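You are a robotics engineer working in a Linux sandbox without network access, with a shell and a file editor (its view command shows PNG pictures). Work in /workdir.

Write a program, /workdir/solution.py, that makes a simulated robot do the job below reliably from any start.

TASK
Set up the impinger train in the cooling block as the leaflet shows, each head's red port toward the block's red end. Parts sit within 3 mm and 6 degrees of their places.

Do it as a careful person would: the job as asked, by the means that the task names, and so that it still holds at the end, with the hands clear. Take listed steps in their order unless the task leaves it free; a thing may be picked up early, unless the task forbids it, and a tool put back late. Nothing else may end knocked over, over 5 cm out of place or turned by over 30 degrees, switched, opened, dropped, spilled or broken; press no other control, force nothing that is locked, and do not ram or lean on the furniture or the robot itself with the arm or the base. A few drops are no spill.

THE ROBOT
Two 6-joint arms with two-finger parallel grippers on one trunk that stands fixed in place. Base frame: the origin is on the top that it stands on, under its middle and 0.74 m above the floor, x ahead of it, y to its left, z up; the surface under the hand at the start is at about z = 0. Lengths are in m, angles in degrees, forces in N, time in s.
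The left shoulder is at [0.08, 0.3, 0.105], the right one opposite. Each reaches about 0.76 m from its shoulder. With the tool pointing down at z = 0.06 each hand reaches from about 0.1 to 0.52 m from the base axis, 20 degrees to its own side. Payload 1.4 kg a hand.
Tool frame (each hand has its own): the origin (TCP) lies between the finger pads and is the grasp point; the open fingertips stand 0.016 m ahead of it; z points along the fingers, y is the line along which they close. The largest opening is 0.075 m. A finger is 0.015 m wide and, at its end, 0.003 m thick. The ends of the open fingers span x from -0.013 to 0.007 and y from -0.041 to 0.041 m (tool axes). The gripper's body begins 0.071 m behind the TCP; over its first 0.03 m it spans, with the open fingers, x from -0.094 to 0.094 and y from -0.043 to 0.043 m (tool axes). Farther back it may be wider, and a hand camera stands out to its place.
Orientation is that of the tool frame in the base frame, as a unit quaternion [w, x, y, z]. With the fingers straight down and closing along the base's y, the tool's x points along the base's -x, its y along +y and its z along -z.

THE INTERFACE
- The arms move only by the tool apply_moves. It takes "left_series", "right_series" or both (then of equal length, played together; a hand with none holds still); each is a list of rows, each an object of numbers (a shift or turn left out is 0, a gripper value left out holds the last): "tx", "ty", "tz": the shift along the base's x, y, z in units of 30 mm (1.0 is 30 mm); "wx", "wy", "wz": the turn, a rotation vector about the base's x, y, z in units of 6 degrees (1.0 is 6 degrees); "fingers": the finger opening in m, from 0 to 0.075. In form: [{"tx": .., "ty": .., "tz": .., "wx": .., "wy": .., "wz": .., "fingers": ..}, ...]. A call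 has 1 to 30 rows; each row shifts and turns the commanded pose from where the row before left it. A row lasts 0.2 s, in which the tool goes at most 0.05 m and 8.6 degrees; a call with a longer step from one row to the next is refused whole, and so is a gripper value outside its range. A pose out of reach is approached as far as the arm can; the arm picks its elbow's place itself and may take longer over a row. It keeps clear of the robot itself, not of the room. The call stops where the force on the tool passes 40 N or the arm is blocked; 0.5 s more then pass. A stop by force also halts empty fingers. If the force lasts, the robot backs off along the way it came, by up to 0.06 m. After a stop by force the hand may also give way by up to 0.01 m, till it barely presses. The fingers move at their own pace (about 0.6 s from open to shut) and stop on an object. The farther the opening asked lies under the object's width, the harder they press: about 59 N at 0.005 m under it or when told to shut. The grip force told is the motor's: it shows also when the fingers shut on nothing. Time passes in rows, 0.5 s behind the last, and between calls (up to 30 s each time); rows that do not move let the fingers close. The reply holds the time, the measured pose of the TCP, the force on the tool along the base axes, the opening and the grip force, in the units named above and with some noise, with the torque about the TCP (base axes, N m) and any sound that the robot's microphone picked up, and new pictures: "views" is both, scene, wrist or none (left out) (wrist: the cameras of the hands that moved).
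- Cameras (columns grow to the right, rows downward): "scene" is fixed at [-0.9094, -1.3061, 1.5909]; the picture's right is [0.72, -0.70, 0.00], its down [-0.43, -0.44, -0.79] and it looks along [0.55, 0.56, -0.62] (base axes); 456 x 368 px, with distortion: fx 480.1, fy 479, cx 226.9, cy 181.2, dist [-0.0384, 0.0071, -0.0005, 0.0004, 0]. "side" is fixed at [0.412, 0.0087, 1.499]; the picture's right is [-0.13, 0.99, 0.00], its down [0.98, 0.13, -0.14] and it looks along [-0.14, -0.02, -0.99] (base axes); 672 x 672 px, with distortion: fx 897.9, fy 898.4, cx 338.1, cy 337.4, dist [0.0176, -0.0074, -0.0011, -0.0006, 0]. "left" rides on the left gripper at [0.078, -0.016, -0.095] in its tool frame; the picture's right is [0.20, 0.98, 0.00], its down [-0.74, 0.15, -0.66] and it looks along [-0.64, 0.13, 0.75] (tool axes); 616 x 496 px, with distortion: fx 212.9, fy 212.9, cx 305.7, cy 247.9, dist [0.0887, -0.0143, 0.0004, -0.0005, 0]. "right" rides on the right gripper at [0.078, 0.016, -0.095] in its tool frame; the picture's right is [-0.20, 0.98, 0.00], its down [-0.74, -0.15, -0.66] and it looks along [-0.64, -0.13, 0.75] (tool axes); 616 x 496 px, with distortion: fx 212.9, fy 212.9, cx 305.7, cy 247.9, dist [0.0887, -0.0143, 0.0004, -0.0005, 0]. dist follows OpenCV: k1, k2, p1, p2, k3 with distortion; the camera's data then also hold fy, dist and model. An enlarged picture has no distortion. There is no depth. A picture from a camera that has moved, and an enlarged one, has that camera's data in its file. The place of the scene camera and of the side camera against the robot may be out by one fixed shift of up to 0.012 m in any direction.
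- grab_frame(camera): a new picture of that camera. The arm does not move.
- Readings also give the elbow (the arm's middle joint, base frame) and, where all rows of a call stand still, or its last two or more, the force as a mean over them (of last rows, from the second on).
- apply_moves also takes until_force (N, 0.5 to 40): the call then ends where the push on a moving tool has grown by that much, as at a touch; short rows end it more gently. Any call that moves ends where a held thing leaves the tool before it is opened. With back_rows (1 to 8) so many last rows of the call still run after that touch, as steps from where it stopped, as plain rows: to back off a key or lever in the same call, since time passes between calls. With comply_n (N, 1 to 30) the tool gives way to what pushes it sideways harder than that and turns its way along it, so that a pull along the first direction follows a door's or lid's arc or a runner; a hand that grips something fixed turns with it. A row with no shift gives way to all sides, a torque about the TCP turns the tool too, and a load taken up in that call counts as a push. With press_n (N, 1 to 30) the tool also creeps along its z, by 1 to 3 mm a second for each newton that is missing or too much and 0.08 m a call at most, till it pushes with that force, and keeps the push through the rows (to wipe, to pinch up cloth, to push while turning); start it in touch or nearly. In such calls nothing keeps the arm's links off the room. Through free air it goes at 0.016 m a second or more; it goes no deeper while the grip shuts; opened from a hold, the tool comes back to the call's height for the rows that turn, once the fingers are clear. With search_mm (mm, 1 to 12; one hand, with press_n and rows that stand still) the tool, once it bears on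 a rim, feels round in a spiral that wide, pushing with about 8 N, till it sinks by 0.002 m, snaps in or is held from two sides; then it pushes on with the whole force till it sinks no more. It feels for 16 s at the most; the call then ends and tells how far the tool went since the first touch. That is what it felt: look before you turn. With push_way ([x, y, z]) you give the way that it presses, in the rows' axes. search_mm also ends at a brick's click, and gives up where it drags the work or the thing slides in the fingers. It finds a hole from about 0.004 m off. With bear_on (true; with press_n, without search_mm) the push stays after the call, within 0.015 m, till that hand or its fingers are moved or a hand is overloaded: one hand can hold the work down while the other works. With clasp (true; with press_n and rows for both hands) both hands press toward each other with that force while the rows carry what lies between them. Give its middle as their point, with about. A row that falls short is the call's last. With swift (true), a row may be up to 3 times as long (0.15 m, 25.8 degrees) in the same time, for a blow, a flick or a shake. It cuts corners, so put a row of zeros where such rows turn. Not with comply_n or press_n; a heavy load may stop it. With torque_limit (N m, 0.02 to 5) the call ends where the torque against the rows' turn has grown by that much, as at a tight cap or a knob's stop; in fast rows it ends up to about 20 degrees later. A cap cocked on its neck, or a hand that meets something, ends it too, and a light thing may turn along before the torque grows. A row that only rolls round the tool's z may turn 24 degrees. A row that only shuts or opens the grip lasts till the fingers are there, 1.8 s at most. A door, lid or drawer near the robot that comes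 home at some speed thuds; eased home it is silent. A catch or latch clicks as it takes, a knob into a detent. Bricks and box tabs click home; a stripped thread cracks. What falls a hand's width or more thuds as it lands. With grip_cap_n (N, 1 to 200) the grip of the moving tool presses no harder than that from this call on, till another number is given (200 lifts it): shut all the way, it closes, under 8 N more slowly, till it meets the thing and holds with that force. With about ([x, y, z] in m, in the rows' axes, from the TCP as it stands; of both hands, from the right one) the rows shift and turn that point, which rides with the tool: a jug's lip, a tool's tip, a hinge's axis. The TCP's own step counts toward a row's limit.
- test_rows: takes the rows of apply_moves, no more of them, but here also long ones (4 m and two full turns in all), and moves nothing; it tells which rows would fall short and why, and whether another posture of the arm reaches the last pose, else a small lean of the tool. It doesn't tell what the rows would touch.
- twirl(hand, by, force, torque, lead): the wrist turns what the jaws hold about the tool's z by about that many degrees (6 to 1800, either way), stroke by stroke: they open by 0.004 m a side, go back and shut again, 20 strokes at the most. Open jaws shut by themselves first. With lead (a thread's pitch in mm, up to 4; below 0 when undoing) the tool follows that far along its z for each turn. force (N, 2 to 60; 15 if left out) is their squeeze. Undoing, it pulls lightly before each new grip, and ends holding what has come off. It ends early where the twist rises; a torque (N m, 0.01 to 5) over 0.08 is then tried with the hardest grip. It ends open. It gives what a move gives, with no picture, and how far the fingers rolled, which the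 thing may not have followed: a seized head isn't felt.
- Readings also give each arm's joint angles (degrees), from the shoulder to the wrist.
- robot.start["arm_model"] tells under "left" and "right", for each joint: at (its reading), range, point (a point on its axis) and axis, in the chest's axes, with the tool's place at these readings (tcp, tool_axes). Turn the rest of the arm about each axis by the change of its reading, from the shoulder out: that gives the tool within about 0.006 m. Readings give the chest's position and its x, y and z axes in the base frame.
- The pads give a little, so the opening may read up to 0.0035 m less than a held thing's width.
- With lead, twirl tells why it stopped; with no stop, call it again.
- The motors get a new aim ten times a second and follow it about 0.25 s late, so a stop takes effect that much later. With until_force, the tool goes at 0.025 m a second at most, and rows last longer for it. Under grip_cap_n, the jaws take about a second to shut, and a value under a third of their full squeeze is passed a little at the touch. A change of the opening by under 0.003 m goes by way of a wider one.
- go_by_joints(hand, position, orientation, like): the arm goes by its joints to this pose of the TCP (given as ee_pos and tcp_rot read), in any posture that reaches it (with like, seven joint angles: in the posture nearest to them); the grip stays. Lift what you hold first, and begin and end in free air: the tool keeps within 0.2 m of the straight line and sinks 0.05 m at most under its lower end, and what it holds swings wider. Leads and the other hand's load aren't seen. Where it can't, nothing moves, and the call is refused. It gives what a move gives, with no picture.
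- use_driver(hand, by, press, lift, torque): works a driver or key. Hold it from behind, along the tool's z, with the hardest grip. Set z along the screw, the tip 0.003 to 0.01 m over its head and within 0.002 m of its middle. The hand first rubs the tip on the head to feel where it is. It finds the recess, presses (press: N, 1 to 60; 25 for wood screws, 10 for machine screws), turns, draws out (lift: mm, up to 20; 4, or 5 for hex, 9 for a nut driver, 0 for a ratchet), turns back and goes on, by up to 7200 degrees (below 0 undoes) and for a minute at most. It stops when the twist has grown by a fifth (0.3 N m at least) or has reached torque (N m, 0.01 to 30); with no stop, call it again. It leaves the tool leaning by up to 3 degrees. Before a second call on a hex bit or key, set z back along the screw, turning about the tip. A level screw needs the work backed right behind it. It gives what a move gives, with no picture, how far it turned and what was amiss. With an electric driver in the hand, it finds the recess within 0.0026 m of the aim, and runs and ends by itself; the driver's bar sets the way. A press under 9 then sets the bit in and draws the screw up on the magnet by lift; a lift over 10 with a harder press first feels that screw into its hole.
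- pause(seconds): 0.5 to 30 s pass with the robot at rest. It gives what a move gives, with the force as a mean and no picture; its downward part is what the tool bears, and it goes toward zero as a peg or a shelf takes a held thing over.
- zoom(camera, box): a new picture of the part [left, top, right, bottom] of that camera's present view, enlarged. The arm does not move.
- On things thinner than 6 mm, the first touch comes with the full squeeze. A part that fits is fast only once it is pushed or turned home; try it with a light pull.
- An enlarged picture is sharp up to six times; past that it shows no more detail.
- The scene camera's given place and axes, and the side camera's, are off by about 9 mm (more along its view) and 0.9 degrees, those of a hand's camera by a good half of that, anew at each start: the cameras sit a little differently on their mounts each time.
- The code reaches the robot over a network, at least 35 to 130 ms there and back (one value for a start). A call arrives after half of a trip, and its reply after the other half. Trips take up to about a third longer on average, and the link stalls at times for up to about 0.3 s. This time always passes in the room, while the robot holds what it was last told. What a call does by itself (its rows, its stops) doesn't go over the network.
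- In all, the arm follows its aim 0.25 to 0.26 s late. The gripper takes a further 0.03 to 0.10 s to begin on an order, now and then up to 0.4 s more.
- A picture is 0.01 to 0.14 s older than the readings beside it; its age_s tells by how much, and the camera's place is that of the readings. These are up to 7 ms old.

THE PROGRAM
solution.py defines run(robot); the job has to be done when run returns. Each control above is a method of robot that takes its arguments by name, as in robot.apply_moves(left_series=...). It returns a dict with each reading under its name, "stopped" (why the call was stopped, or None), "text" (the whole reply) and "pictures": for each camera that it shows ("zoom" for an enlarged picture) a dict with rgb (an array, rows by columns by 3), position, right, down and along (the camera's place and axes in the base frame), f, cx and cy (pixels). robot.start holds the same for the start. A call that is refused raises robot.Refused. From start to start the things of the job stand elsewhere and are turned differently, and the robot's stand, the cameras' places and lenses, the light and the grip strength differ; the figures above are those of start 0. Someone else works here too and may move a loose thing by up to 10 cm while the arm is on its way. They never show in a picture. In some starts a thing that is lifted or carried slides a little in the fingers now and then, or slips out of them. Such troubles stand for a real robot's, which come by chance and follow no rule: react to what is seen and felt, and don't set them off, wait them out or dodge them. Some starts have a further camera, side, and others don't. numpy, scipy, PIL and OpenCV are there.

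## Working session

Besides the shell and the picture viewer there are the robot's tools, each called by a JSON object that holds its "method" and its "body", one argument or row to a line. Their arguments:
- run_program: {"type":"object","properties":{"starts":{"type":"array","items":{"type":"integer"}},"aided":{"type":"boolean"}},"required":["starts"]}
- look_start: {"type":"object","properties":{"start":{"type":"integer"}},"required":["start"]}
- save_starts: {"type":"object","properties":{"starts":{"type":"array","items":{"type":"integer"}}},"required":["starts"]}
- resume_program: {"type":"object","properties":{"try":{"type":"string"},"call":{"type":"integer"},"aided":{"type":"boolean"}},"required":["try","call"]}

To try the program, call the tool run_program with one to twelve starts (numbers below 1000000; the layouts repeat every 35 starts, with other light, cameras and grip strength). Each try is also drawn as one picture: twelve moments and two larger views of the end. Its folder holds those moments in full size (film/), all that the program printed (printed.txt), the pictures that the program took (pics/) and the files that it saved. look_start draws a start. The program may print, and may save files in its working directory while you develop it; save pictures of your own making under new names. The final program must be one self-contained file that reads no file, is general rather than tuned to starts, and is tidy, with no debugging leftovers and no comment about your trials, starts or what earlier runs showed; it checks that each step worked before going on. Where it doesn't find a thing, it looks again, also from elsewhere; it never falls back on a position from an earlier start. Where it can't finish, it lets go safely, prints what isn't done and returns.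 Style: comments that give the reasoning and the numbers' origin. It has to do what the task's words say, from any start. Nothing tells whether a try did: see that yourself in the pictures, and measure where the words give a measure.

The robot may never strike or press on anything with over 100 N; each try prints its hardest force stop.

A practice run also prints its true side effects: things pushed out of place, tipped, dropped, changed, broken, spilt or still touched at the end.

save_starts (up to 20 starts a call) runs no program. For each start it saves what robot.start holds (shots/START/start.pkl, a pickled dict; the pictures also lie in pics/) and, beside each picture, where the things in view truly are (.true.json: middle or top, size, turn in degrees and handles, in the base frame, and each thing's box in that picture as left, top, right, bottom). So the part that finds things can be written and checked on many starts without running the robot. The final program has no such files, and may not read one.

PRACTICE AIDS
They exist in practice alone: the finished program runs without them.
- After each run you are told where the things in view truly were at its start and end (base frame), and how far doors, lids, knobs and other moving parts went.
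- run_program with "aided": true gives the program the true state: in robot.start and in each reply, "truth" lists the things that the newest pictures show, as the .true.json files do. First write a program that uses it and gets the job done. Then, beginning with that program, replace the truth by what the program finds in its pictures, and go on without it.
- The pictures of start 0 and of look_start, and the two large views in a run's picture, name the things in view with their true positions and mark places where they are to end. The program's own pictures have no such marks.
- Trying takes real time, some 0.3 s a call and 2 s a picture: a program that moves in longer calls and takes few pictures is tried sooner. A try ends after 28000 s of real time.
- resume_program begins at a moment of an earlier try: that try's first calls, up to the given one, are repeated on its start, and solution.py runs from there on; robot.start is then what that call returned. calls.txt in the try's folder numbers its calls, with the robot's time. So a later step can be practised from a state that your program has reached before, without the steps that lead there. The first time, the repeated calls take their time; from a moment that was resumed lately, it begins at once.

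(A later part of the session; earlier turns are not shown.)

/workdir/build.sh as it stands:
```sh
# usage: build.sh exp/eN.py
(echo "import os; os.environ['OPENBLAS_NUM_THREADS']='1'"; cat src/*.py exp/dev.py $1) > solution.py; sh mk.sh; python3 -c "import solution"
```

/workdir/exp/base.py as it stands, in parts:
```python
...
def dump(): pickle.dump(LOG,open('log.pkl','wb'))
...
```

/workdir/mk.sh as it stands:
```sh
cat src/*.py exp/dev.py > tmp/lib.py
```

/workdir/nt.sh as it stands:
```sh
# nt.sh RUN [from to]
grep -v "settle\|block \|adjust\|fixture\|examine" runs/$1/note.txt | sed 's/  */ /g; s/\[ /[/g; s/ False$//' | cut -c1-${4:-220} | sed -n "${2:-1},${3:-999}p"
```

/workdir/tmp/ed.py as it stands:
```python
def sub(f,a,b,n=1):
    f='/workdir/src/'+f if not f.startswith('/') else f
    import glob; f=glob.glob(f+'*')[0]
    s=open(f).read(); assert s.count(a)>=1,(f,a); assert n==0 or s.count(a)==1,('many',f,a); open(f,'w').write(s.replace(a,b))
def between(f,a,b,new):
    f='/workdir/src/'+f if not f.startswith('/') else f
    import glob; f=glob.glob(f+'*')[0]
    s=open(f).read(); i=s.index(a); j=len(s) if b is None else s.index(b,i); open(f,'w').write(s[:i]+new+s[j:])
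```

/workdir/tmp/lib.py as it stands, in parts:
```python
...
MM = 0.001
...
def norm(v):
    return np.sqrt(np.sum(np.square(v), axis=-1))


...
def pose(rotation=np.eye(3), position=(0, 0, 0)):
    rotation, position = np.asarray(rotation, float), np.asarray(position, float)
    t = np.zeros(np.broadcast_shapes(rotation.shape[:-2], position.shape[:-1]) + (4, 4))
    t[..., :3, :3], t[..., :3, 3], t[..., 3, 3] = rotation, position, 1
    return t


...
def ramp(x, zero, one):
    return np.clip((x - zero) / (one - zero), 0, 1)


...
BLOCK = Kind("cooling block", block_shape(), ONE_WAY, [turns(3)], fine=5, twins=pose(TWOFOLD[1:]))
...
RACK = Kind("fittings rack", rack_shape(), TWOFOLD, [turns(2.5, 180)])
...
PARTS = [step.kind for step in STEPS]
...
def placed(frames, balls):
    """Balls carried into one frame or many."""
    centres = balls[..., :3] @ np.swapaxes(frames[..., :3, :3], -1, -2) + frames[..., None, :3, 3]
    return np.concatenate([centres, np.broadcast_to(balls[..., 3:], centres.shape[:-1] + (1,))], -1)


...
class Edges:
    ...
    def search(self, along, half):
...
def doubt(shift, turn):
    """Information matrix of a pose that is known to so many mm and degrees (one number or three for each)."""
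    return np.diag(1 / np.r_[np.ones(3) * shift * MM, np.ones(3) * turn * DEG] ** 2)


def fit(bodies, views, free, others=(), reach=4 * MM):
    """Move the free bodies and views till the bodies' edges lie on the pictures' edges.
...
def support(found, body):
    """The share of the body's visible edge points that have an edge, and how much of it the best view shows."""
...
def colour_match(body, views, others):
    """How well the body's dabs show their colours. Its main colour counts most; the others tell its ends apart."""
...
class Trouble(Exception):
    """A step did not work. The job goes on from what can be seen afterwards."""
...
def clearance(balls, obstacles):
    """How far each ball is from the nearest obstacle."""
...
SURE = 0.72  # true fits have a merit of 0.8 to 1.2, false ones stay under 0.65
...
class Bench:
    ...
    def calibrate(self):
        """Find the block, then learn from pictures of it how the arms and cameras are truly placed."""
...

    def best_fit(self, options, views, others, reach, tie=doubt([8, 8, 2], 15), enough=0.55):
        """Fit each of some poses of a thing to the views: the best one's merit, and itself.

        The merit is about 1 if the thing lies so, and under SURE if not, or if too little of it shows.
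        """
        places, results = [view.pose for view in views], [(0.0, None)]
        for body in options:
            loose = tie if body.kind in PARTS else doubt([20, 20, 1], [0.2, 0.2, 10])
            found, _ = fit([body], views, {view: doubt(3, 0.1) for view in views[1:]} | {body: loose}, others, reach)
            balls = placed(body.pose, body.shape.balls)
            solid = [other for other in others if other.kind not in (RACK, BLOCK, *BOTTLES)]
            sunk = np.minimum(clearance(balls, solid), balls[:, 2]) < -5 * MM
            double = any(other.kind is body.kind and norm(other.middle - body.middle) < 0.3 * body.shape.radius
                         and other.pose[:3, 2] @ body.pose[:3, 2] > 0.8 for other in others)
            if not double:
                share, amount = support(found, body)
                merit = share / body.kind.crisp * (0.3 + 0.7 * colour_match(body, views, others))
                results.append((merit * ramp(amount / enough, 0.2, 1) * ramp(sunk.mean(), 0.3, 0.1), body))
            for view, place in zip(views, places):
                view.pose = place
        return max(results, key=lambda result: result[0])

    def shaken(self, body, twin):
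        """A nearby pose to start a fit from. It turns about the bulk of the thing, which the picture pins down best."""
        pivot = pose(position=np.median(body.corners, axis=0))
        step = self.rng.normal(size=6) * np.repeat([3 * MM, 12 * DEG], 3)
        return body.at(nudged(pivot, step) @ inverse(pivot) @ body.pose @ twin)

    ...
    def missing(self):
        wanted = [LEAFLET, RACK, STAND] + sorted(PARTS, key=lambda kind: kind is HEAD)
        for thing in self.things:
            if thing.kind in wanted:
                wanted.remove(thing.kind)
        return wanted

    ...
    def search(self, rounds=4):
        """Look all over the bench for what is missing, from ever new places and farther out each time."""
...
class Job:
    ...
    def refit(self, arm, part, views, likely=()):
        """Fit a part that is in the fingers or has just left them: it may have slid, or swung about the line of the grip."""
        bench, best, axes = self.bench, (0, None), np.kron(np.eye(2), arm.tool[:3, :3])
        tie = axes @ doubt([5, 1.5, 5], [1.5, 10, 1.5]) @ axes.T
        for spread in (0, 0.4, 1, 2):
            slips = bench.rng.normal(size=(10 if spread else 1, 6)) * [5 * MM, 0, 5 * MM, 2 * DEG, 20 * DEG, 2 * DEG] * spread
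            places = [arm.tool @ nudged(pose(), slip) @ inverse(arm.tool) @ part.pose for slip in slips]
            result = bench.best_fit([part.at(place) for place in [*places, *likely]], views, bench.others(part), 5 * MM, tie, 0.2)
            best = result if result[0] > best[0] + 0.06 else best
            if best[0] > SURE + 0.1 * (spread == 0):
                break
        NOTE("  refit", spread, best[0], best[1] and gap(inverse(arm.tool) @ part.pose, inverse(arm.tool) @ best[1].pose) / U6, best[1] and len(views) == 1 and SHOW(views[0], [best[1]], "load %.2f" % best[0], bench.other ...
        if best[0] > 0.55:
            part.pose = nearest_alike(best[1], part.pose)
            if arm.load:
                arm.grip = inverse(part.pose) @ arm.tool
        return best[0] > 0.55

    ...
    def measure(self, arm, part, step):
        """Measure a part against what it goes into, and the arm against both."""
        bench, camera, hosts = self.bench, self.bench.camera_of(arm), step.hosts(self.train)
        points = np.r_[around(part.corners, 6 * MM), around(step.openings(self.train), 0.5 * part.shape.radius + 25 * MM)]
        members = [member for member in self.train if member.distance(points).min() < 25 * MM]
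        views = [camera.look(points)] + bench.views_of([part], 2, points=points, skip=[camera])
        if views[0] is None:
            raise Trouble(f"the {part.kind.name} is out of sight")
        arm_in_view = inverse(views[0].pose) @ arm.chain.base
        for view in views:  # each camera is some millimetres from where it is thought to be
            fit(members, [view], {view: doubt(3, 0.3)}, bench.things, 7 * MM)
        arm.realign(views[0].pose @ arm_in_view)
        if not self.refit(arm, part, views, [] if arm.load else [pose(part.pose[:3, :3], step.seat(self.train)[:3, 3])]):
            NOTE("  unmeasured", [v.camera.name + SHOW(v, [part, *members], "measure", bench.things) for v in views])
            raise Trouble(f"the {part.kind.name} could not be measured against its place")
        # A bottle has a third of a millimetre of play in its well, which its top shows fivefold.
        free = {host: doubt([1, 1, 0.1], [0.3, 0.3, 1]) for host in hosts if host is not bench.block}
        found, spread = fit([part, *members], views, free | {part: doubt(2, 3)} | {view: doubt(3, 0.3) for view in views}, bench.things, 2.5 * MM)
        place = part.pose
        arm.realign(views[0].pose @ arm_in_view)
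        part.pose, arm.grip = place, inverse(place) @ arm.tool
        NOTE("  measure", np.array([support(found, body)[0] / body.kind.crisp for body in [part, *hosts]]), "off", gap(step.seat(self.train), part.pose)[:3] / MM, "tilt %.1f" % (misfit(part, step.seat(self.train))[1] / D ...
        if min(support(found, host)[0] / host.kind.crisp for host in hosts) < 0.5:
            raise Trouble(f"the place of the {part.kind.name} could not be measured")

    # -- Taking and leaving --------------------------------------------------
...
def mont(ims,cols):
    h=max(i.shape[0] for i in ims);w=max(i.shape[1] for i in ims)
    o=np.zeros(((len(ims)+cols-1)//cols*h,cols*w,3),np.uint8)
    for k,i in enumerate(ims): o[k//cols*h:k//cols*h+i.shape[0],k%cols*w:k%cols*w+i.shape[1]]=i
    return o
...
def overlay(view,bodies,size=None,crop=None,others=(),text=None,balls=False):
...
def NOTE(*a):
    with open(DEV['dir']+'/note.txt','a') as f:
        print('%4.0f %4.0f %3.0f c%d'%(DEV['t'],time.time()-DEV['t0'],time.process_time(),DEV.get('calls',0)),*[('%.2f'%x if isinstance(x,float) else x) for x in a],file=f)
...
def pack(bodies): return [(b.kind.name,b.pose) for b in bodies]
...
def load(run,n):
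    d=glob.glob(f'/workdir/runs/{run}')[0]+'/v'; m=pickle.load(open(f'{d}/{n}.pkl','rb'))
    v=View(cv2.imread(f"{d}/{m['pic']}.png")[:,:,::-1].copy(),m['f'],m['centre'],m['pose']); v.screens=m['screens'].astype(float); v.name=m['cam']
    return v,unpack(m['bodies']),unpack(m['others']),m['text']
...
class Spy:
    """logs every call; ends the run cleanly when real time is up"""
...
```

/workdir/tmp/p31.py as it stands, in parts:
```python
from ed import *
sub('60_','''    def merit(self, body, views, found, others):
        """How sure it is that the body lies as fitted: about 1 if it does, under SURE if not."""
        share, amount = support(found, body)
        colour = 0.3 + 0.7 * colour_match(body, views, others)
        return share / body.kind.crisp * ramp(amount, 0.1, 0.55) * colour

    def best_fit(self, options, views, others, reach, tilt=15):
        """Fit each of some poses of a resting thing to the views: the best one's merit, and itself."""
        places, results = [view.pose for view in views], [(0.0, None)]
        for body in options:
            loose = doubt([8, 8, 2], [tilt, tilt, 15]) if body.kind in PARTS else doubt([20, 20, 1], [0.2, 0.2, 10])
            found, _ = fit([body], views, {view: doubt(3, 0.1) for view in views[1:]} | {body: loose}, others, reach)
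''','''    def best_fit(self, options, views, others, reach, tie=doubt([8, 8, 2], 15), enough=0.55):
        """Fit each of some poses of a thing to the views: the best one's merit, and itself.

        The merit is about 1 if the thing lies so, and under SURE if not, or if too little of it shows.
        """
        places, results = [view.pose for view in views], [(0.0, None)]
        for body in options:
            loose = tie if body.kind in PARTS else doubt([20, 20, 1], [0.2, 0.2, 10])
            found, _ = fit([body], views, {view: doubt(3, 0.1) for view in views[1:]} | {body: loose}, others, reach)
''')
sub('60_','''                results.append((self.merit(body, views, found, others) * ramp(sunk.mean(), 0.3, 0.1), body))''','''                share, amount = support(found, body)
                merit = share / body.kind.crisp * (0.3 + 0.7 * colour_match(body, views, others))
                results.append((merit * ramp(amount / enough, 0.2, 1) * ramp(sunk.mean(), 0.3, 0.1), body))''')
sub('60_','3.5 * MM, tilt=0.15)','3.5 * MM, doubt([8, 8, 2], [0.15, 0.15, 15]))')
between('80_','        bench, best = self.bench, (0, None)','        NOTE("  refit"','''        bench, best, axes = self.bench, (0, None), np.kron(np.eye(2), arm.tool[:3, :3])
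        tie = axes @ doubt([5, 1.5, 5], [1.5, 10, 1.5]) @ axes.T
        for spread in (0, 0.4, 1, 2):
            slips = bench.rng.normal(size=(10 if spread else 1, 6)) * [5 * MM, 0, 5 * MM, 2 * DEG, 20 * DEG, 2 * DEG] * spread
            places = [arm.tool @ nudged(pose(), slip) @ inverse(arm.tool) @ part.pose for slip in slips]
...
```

```bash
cd /workdir; for s in 4 30 5 26; do echo "== $s"; sh nt.sh 015_start$s 1 999 130 | grep "TAKE\|DOWN\|INSERT\|TROU\|LOST" | cut -d' ' -f4- ; done; sh nt.sh 015_start26 | grep -A12 "TAKE nozzle" | head -30
```

```text
== 4
34 c88 TAKE blue bottle [358.44 460.25 51.4 ] left cost 0.04 w 32 [28.94 9.51 101.03 55.85 -5.95 -25.87] [0. 0. 60.]
34 c101 INSERT 1 blue bottle cost 0.00 facing -135 [-0.47 4.93 105.05 58.99 -9.87 -43.45]
35 c120 TAKE blue bottle [455.85 437.41 51.74] left cost 0.13 w 32 [19.74 26.94 78.25 59.9 -0.53 -3.96] [0. 0. 60.]
35 c132 INSERT 2 blue bottle cost 0.00 facing -165 [-13.45 6.08 103.82 56.83 -6.91 -30.48]
37 c152 TAKE yellow bottle [114.19 502.36 53.6 ] left cost 0.04 w 32 [76.92 -17.6 126.27 56.58 0.55 -0.16] [0. 0. 60.]
38 c162 INSERT 3 yellow bottle cost 0.00 facing 135 [-24.41 11.7 97.26 57.37 -5.29 -19.5 ]
40 c181 TAKE orange bottle [310.9 155.54 50.21] left cost 0.04 w 32 [-29.83 -1.48 113.31 55. 6.54 28.95] [0. 0. 60.]
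41 c193 INSERT 4 orange bottle cost 0.00 facing -135 [-34.4 18.48 88.44 58.4 -2.42 -10.14]
44 c214 TAKE head [174.5 108.04 19.99] left cost 5.33 w 42 [-62.48 25.27 101. 68.05 0.05 -3.91] [0. 0. 60.]
45 c229 INSERT 5 head cost 3.63 facing -150 [-24.5 -28.22 154.44 -11.27 52.67 20.23]
46 c232 TROUBLE the place of the head could not be measured
46 c232 INSERT 5 head cost 3.63 facing 150 [23.12 -30.42 155.81 -12.09 -50.36 -18.37]
47 c252 TAKE head [377.43 294.93 78.4 ] left cost 3.78 w 42 [10.25 -17.74 126.29 34.27 -26.48 -31.24] [0. 0. 100.]
48 c263 INSERT 5 head cost 3.15 facing 135 [13.94 -11.24 120.71 43.35 -37.38 -49.08]
49 c284 TAKE head [377.9 295.59 78.39] left cost 4.15 w 36 [-7.56 -4.01 110.63 54.24 23.8 48.73] [0. 0. 100.]
51 c299 INSERT 5 head cost 2.42 facing 30 [7.8 0.03 106.22 61.54 -27.4 -64.68]
52 c320 TAKE head [377.35 295.23 78.45] left cost 0.40 w 42 [-5.34 -7.63 112.98 49.39 16.82 31.57] [0. 0. 100.]
53 c330 INSERT 5 head cost 0.12 facing 0 [-0.48 -10.09 115.67 44.49 0.43 0.48]
55 c342 TROUBLE the head could not be measured against its place
55 c342 INSERT 5 head cost 1.07 facing 0 [0.3 -10.09 115.71 44.81 -0.98 -0.16]
57 c353 TROUBLE the head could not be measured against its place
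57 c353 INSERT 5 head cost 1.80 facing -30 [5.28 -6.74 112.05 50.21 -17.09 -31.4 ]
58 c371 TAKE head [377.62 295.31 78.48] left cost 1.86 w 42 [17.03 -25.68 140.53 15.36 -39.16 -28.22] [0. 0. 100.]
58 c381 INSERT 5 head cost 1.00 facing 0 [-0.9 -34.79 147.21 7.44 0.95 -0.05]
59 c401 TAKE bridge [284.25 50.71 24.18] left cost 1.16 w 13 [-48.39 11.69 109.09 48.98 -10.25 -44.19] [45. 77.94 60. ]
60 c413 DOWN bridge [128.74 -46.94 0. ] cost 0.98 [-80.05 17.07 103.26 48.97 -9.26 -37.79]
61 c423 TAKE head [294.73 -26.73 19.07] right cost 4.56 w 42 [66.01 37.95 81.53 67.67 -13.2 61.19] [0. 0. 60.]
62 c434 INSERT 6 head cost 3.27 facing -120 [57.04 33.44 92.66 -20.97 3. 1.27]
62 c437 TROUBLE the place of the head could not be measured
62 c437 INSERT 6 head cost 3.82 facing -150 [66.02 38.18 83.99 -14.29 -34.55 -10.14]
62 c440 TROUBLE the place of the head could not be measured
62 c440 INSERT 6 head cost 4.40 facing -120 [57.01 33.07 93.02 -21.28 3.12 1.33]
63 c443 TROUBLE the place of the head could not be measured
63 c443 INSERT 6 head cost 4.43 facing -165 [69.31 45.23 69.81 -0.82 -51.79 -19.37]
63 c447 TROUBLE the place of the head could not be measured
== 30
38 c120 TAKE bridge [442.44 -339.78 21.56] right cost 4.09 w 13 [-5.75 24.09 93.8 47.29 -2.55 -9.04] [45. -77.94 60. ]
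38 c130 DOWN bridge [150.05 -102.86 0. ] cost 2.83 [61.96 -10.26 132.64 45.72 0.98 -3.02]
39 c139 TAKE blue bottle [233.26 161.1 50.47] left cost 0.27 w 32 [-28.13 -20.33 129.81 56.66 -26.58 -61.45] [0. 0. 60.]
40 c149 INSERT 1 blue bottle cost 0.11 facing -60 [-51.1 38.19 62.34 50.33 -4.81 -7.59]
41 c173 TAKE blue bottle [275.89 90.92 50.33] right cost 0.29 w 32 [64.84 28.12 78.79 53.82 -23.6 -49.06] [0. 0. 60.]
42 c177 TROUBLE the blue bottle lies otherwise than it seemed
42 c177 TROUBLE there is no way to take a blue bottle
42 c177 TROUBLE there is no way to take a blue bottle
42 c177 TROUBLE there is no way to take a blue bottle
== 5
41 c98 TAKE blue bottle [316.09 -112.86 52.12] right cost 0.08 w 32 [34.86 8.37 103.09 53.45 0.31 0.92] [0. 0. 60.]
42 c108 INSERT 1 blue bottle cost 0.04 facing -105 [30.55 21.93 85.22 58.4 -0.12 -0.54]
43 c128 TAKE blue bottle [430.52 14.49 48.41] right cost 0.22 w 32 [38.57 32.62 73.67 44.13 5.8 10.05] [0. 0. 60.]
43 c139 INSERT 2 blue bottle cost 0.08 facing -135 [25.99 7.94 104.53 49.16 -23.71 -52.47]
45 c160 TAKE yellow bottle [316.24 51.17 49.2 ] right cost 0.22 w 32 [51.53 20.69 91.33 38.87 5.93 10.89] [0. 0. 60.]
45 c170 INSERT 3 yellow bottle cost 0.08 facing 165 [15.29 5.37 107.17 51.49 -24.89 -56.97]
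47 c187 TAKE orange bottle [325.54 -200.98 50.8 ] right cost 0.04 w 32 [20.21 1.49 111.08 52.62 -1.64 -3.38] [0. 0. 60.]
48 c198 INSERT 4 orange bottle cost 0.00 facing -120 [-2.77 9.6 100.75 55.23 -2.5 -11.91]
49 c222 TAKE head [491.12 -334. 17.16] right cost 3.82 w 42 [-7.44 29.4 90.91 47.63 8.21 36.44] [0. 0. 60.]
50 c232 INSERT 5 head cost 3.61 facing 150 [57.28 22.91 118.03 29.03 -74.84 100.53]
53 c257 TAKE head [379.39 -104.89 78.56] left cost 3.27 w 42 [-57.46 24.15 82.86 31.63 19.01 20.28] [0. 0. 100.]
54 c270 INSERT 5 head cost 2.78 facing 105 [-48.14 23.95 83.19 31.29 -19.39 -19.54]
55 c289 TAKE head [379.36 -104.64 78.37] left cost 3.47 w 42 [-46.06 15.61 104.87 2.81 -24.78 -15.23] [0. 0. 100.]
56 c301 INSERT 5 head cost 2.61 facing 75 [-40.38 28.57 81.67 33.22 -50.25 -47.58]
58 c327 TAKE head [379.32 -105.32 78.36] right cost 0.89 w 42 [19.52 4.52 106.51 38.99 35.38 44.99] [0. 0. 100.]
59 c338 INSERT 5 head cost 0.37 facing 0 [38.54 0.02 112.47 30.21 -25.68 -29.74]
60 c356 TAKE head [185.5 -331.7 17.13] right cost 4.24 w 42 [9.09 4.3 125.59 61.77 -10.09 12.09] [0. 0. 60.]
61 c367 INSERT 6 head cost 2.92 facing -105 [0.22 0.45 116.19 38.48 56.67 60.79]
62 c388 TAKE head [379.12 -174.3 78.39] right cost 4.01 w 36 [26.24 3.47 104.13 49.01 -18.9 -37.13] [0. 0. 100.]
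64 c401 INSERT 6 head cost 2.25 facing -30 [14.88 4.76 102.96 50.54 21.25 40.79]
65 c420 TAKE head [379.42 -174.26 78.36] right cost 0.91 w 42 [33.93 1.33 108.97 45.8 -39.02 -55.22] [0. 0. 100.]
67 c430 INSERT 6 head cost 0.38 facing 0 [26.91 -10.36 122.49 26.02 -17.77 -20.43]
68 c448 TAKE head [431.84 -215.88 18.12] right cost 6.14 w 42 [-5.7 38.35 80.21 66.56 14.03 -68.78] [0. 0. 60.]
71 c452 TROUBLE the head lies otherwise than it seemed
71 c452 TAKE nozzle [317.08 -256.16 19.52] right cost 2.68 w 22 [7.99 -14.68 138.72 26.11 4.35 7.92] [0. 0. 60.]
72 c463 DOWN nozzle [253.26 -4.94 0. ] cost 1.47 [47.55 10.01 113.79 37.07 26.59 52.93]
73 c473 TROUBLE there is no way to take a head
73 c473 TROUBLE there is no way to take a head
73 c473 TROUBLE there is no way to take a head
== 26
36 c90 TAKE blue bottle [136.23 -70.38 51.61] right cost 0.04 w 32 [69.45 -10.55 121.5 54.01 1.59 5.43] [0. 0. 60.]
36 c100 INSERT 1 blue bottle cost 0.00 facing 180 [15.4 11.14 98.62 55.77 -3.26 -15.28]
38 c122 TAKE blue bottle [423.81 -109.75 51.8 ] right cost 0.24 w 32 [26.88 27.8 76.96 59.99 1.38 4.32] [0. 0. 60.]
39 c134 INSERT 2 blue bottle cost 0.00 facing -150 [3.33 8.71 101.71 55.71 -3.78 -18.17]
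40 c157 TAKE yellow bottle [136.27 -211.56 53.77] right cost 0.82 w 32 [45.86 -40.02 137.44 69.15 -7.43 -29.82] [0. 0. 60
41 c168 INSERT 3 yellow bottle cost 0.00 facing -165 [-8.04 8.79 101.01 56.23 -5.8 -21.12]
42 c189 TAKE orange bottle [354.25 55.71 53.63] right cost 0.25 w 32 [52.84 28.1 79.1 47.98 -17.18 -32.76] [0. 0. 60.]
44 c203 INSERT 4 orange bottle cost 0.10 facing -135 [-18.92 -0.85 114.53 36.83 -4.54 -10.1 ]
47 c222 TAKE nipple [462.74 -291.19 16.82] right cost 2.87 w 16 [1.25 31.9 86.65 55.96 -14.31 -68.54] [0. 0. 60.]
49 c235 DOWN nipple [223.42 48.26 0. ] cost 2.36 [63.91 27.09 93.22 56.98 -14.58 -78.48]
51 c247 TAKE bridge [122.44 -477.96 24. ] right cost 3.06 w 13 [-68.37 -20.2 139.19 45.93 -1.78 -6.15] [0. 0. 60.]
51 c257 DOWN bridge [171.71 -471.08 0. ] cost 2.90 [-55.13 -11.7 132.9 52.11 11.08 54.25]
52 c266 TAKE nozzle [419.35 -687.57 22.99] right cost 3.20 w 22 [-49.41 45.85 59.98 48.03 15.56 29.06] [0. 0. 60.]
53 c271 TROUBLE the nozzle was not where it had been
54 c276 TROUBLE there is no way to take a head
55 c276 TROUBLE there is no way to take a head
55 c276 TROUBLE there is no way to take a head
 386 546 52 c266 TAKE nozzle [419.35 -687.57 22.99] right cost 3.20 w 22 [-49.41 45.85 59.98 48.03 15.56 29.06] [0. 0. 60.]
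 390 552 53 c269 again 0.01 [-2.94 -1.6 -0.36 2.53 6.74 0.02] ['#134', '#135']
 394 557 53 c271 inspect right 0.00 ['#136']
 394 557 53 c271 TROUBLE the nozzle was not where it had been
 397 564 54 c276 inspect right 0.81 ['#138', '#139']
 397 565 54 c276 TROUBLE there is no way to take a head
 397 565 55 c276 TROUBLE there is no way to take a head
 397 566 55 c276 TROUBLE there is no way to take a head
 397 566 55 c276 END 4
```

```bash
cd /workdir; sh nt.sh 015_start30 | grep -A9 "TAKE bridge" | cut -c1-150; sh nt.sh 015_start30 | tail -8 | head -4;  sh nt.sh 015_start4 | grep -B1 "TROUBLE" | grep "#" | cut -c1-200; grep "nozzle" runs/015_start26/note.txt | cut -c1-150; cat exp/e5.py
```

```text
 158 245 38 c120 TAKE bridge [442.44 -339.78 21.56] right cost 4.09 w 13 [-5.75 24.09 93.8 47.29 -2.55 -9.04] [45. -77.94 60. ]
 165 251 38 c122 neighbour head 1.08 [-0.29 -0.69 -0.79 -0.12 -0.04 0.1 ] #88
 165 253 38 c124 again 1.14 [-1.09 3.02 0.73 0.03 0.07 0.29] ['#89', '#90']
 170 257 38 c128 width 12.00 [-0.25 -0.04 -0.28 -0.11 0.25 0.34]
 174 265 38 c130 refit 0 0.85 [-2.76 -0.83 -1.62 1.44 -2.93 -1.51] #91
 174 265 38 c130 DOWN bridge [150.05 -102.86 0. ] cost 2.83 [61.96 -10.26 132.64 45.72 0.98 -3.02]
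 184 281 38 c133 refit 0 0.95 [2.06 0.25 1.91 -0.28 3.37 1.03] #92
 194 292 39 c139 inspect right 0.98 ['#93']
 194 292 39 c139 TAKE blue bottle [233.26 161.1 50.47] left cost 0.27 w 32 [-28.13 -20.33 129.81 56.66 -26.58 -61.45] [0. 0. 60.]
 201 300 39 c142 again 0.96 [-2.78 -4.13 -0.53 -0.35 0.43 -9.14] ['#94', '#95']
 242 365 41 c173 sits 0.39 0.05
 242 366 41 c173 TAKE blue bottle [275.89 90.92 50.33] right cost 0.29 w 32 [64.84 28.12 78.79 53.82 -23.6 -49.06] [0. 0. 60.]
 255 378 42 c177 again 0.73 [-4.39 0.88 141.34 -178.56 20.45 -1.26] ['#106', '#107']
 255 378 42 c177 TROUBLE the blue bottle lies otherwise than it seemed
 325 491 46 c232 measure [0.86 0. ] off [1.28 -0.57 100.97] tilt 149.9 arm [-0. -0. 0.01] yaw [] ['left#128']
 477 742 55 c342 unmeasured ['left#169', 'right#170']
 487 764 57 c353 unmeasured ['left#175', 'right#176']
 612 939 62 c437 measure [0.98 0. ] off [-5.09 -0.25 100.62] tilt 119.9 arm [-2.06 0.99 -1.57] yaw [] ['right#205']
 616 946 62 c440 measure [0.95 0. ] off [4.72 -0.07 96.61] tilt 150.5 arm [0.34 0.59 -1.88] yaw [] ['right#208']
 618 951 63 c443 measure [0.98 0. ] off [-3.33 2.56 95.13] tilt 120.0 arm [-2.11 1.05 -1.93] yaw [] ['right#211']
 623 959 63 c447 measure [0.98 0. ] off [1.94 -1.5 103.66] tilt 165.3 arm [0.01 0. 0. ] yaw [] ['right#214']
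  98  157  26 c64 examine nozzle side [ 420.26 -693.45   24.  ] 1.02 #51
 386  546  52 c266 TAKE nozzle [ 419.35 -687.57   22.99] right cost 3.20 w 22 [-49.41  45.85  59.98  48.03  15.56  29.06] [ 0.  0. 60.]
 394  557  53 c271 TROUBLE the nozzle was not where it had been
 394  562  53 c274 examine nozzle side [ 500.57 -700.4    24.  ] 0.81 #137
def run(robot):
    robot=Spy(robot,600)
    try:
        bench=Bench(robot)
        bench.calibrate()
        bench.search(2)
        left=bench.missing()
        NOTE('missing',[k.name for k in left]); print('missing',[k.name for k in left])
    except OutOfTime: print('out of time')
    finally: pickle.dump((pack(bench.things),[(a.slip,a.chain.foot-a.told.foot,a.mount) for a in bench.arms]),open('things.pkl','wb'))
```

```bash
cd /workdir/tmp; cat > sh.py <<'EOF'
from lib import *
size=int(sys.argv[1]); cols=int(sys.argv[2]); ims=[]
for a in sys.argv[3:]:
    if '_' in a: run=a.replace('_','_start') if 'start' not in a else a; continue
    crop=a.endswith('c'); raw=a.endswith('r'); al=a.endswith('a'); a=a.rstrip('cra')
    ns=range(int(a.split('-')[0]),int(a.split('-')[-1])+1)
    for n in ns:
        v,b,o,t=load(run,n); ims.append(overlay(v,[] if raw else b+[x for x in o if al],size,b[:1] if crop else None,o,f'{n} {v.name} {t}',balls=al))
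cv2.imwrite('/workdir/tmp/o.png',mont(ims,cols))
EOF
python3 sh.py 500 4 015_30 88a 91a 106 107 015_4 169 170 205 015_26 134a; grep -n "c26[0-9]" ../runs/015_start26/note.txt | cut -c1-120
```

```text
201: 379  537  51 c260     settle [-0.67  0.45 -2.65  0.37  0.07 -0.03]
202: 380  537  51 c261     settle [ 0.04 -0.5   0.77 -0.29  0.09 -0.22]
203: 386  545  52 c266   inspect right 1.08 ['#133']
204: 386  546  52 c266 TAKE nozzle [ 419.35 -687.57   22.99] right cost 3.20 w 22 [-49.41  45.85  59.98  48.03  15.56  2
205: 390  552  53 c269   again 0.01 [-2.94 -1.6  -0.36  2.53  6.74  0.02] ['#134', '#135']
```

View /workdir/tmp/o.png

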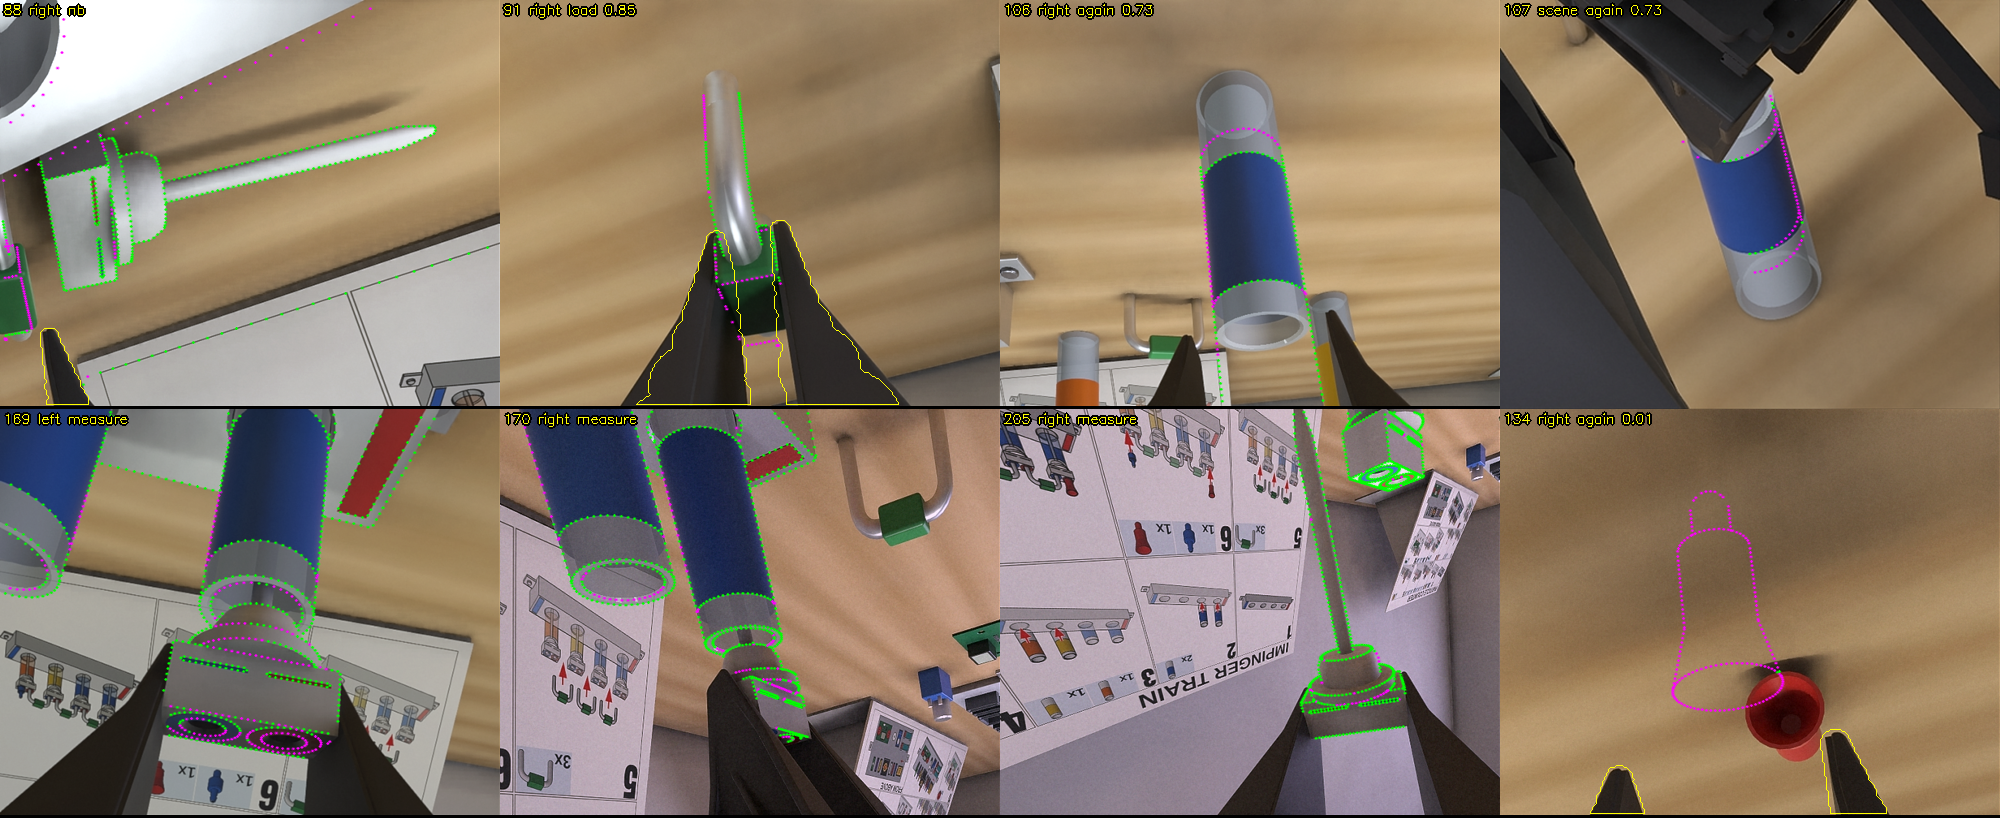

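```bash
cd /workdir/tmp && cat > p32.py <<'EOF'
from ed import *
between('60_','    def best_fit(','    def shaken(','''    def merit(self, body, views, found, others):
        """How sure it is that a loose thing lies as fitted: about 1 if it does, under SURE if not."""
        if any(other.kind is body.kind and norm(other.middle - body.middle) < 0.3 * body.shape.radius
               and other.pose[:3, 2] @ body.pose[:3, 2] > 0.8 for other in others):
            return 0.0
        share, amount = support(found, body)
        balls = placed(body.pose, body.shape.balls)
        solid = [other for other in others if other.kind not in (RACK, BLOCK, *BOTTLES)]
        sunk = (np.minimum(clearance(balls, solid), balls[:, 2]) < -5 * MM).mean()
        floats = np.minimum(clearance(balls, others), balls[:, 2]).min()
        return (share / body.kind.crisp * (0.3 + 0.7 * colour_match(body, views, others)) * ramp(amount, 0.1, 0.55)
                * ramp(sunk, 0.3, 0.1) * (1 - 0.3 * ramp(floats, 8 * MM, 16 * MM)))

    def best_fit(self, options, views, others, reach, tie=doubt([8, 8, 2], 15), tracked=False):
        """Fit each of some poses of a thing to the views: the best one's merit, and itself.

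        For a thing that is being tracked, and so is known to be about there, only its edges count.
        """
        places, results = [view.pose for view in views], [(0.0, None)]
        for body in options:
            loose = tie if body.kind in PARTS else doubt([20, 20, 1], [0.2, 0.2, 10])
            found, _ = fit([body], views, {view: doubt(3, 0.1) for view in views[1:]} | {body: loose}, others, reach)
            share, amount = support(found, body)
            results.append((share / body.kind.crisp * ramp(amount, 0.04, 0.2) if tracked
                            else self.merit(body, views, found, others), body))
            for view, place in zip(views, places):
                view.pose = place
        return max(results, key=lambda result: result[0])

''')
sub('80_','5 * MM, tie, 0.2)','5 * MM, tie, tracked=True)')
sub('80_','''        if min(support(found, host)[0] / host.kind.crisp for host in hosts) < 0.5:
            raise Trouble(f"the place of the {part.kind.name} could not be measured")
''','''        return min(support(found, host)[0] / host.kind.crisp for host in hosts) > 0.5
''')
EOF
python3 p32.py; cd ..; cat > exp/e5.py <<'EOF'
def run(robot):
    robot=Spy(robot,1200)
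    job=Job(robot); bench=job.bench
    try:
        bench.calibrate()
        bench.search(2)
        left=bench.missing()
        NOTE('missing',[k.name for k in left]); print('missing',[k.name for k in left])
    except OutOfTime: print('out of time')
    except Trouble as t: print(t)
    finally: pickle.dump((pack(bench.things),[(a.slip,a.chain.foot-a.told.foot,a.mount) for a in bench.arms]),open('things.pkl','wb'))
EOF
sh build.sh exp/e5.py
```

```text
(no output)
```

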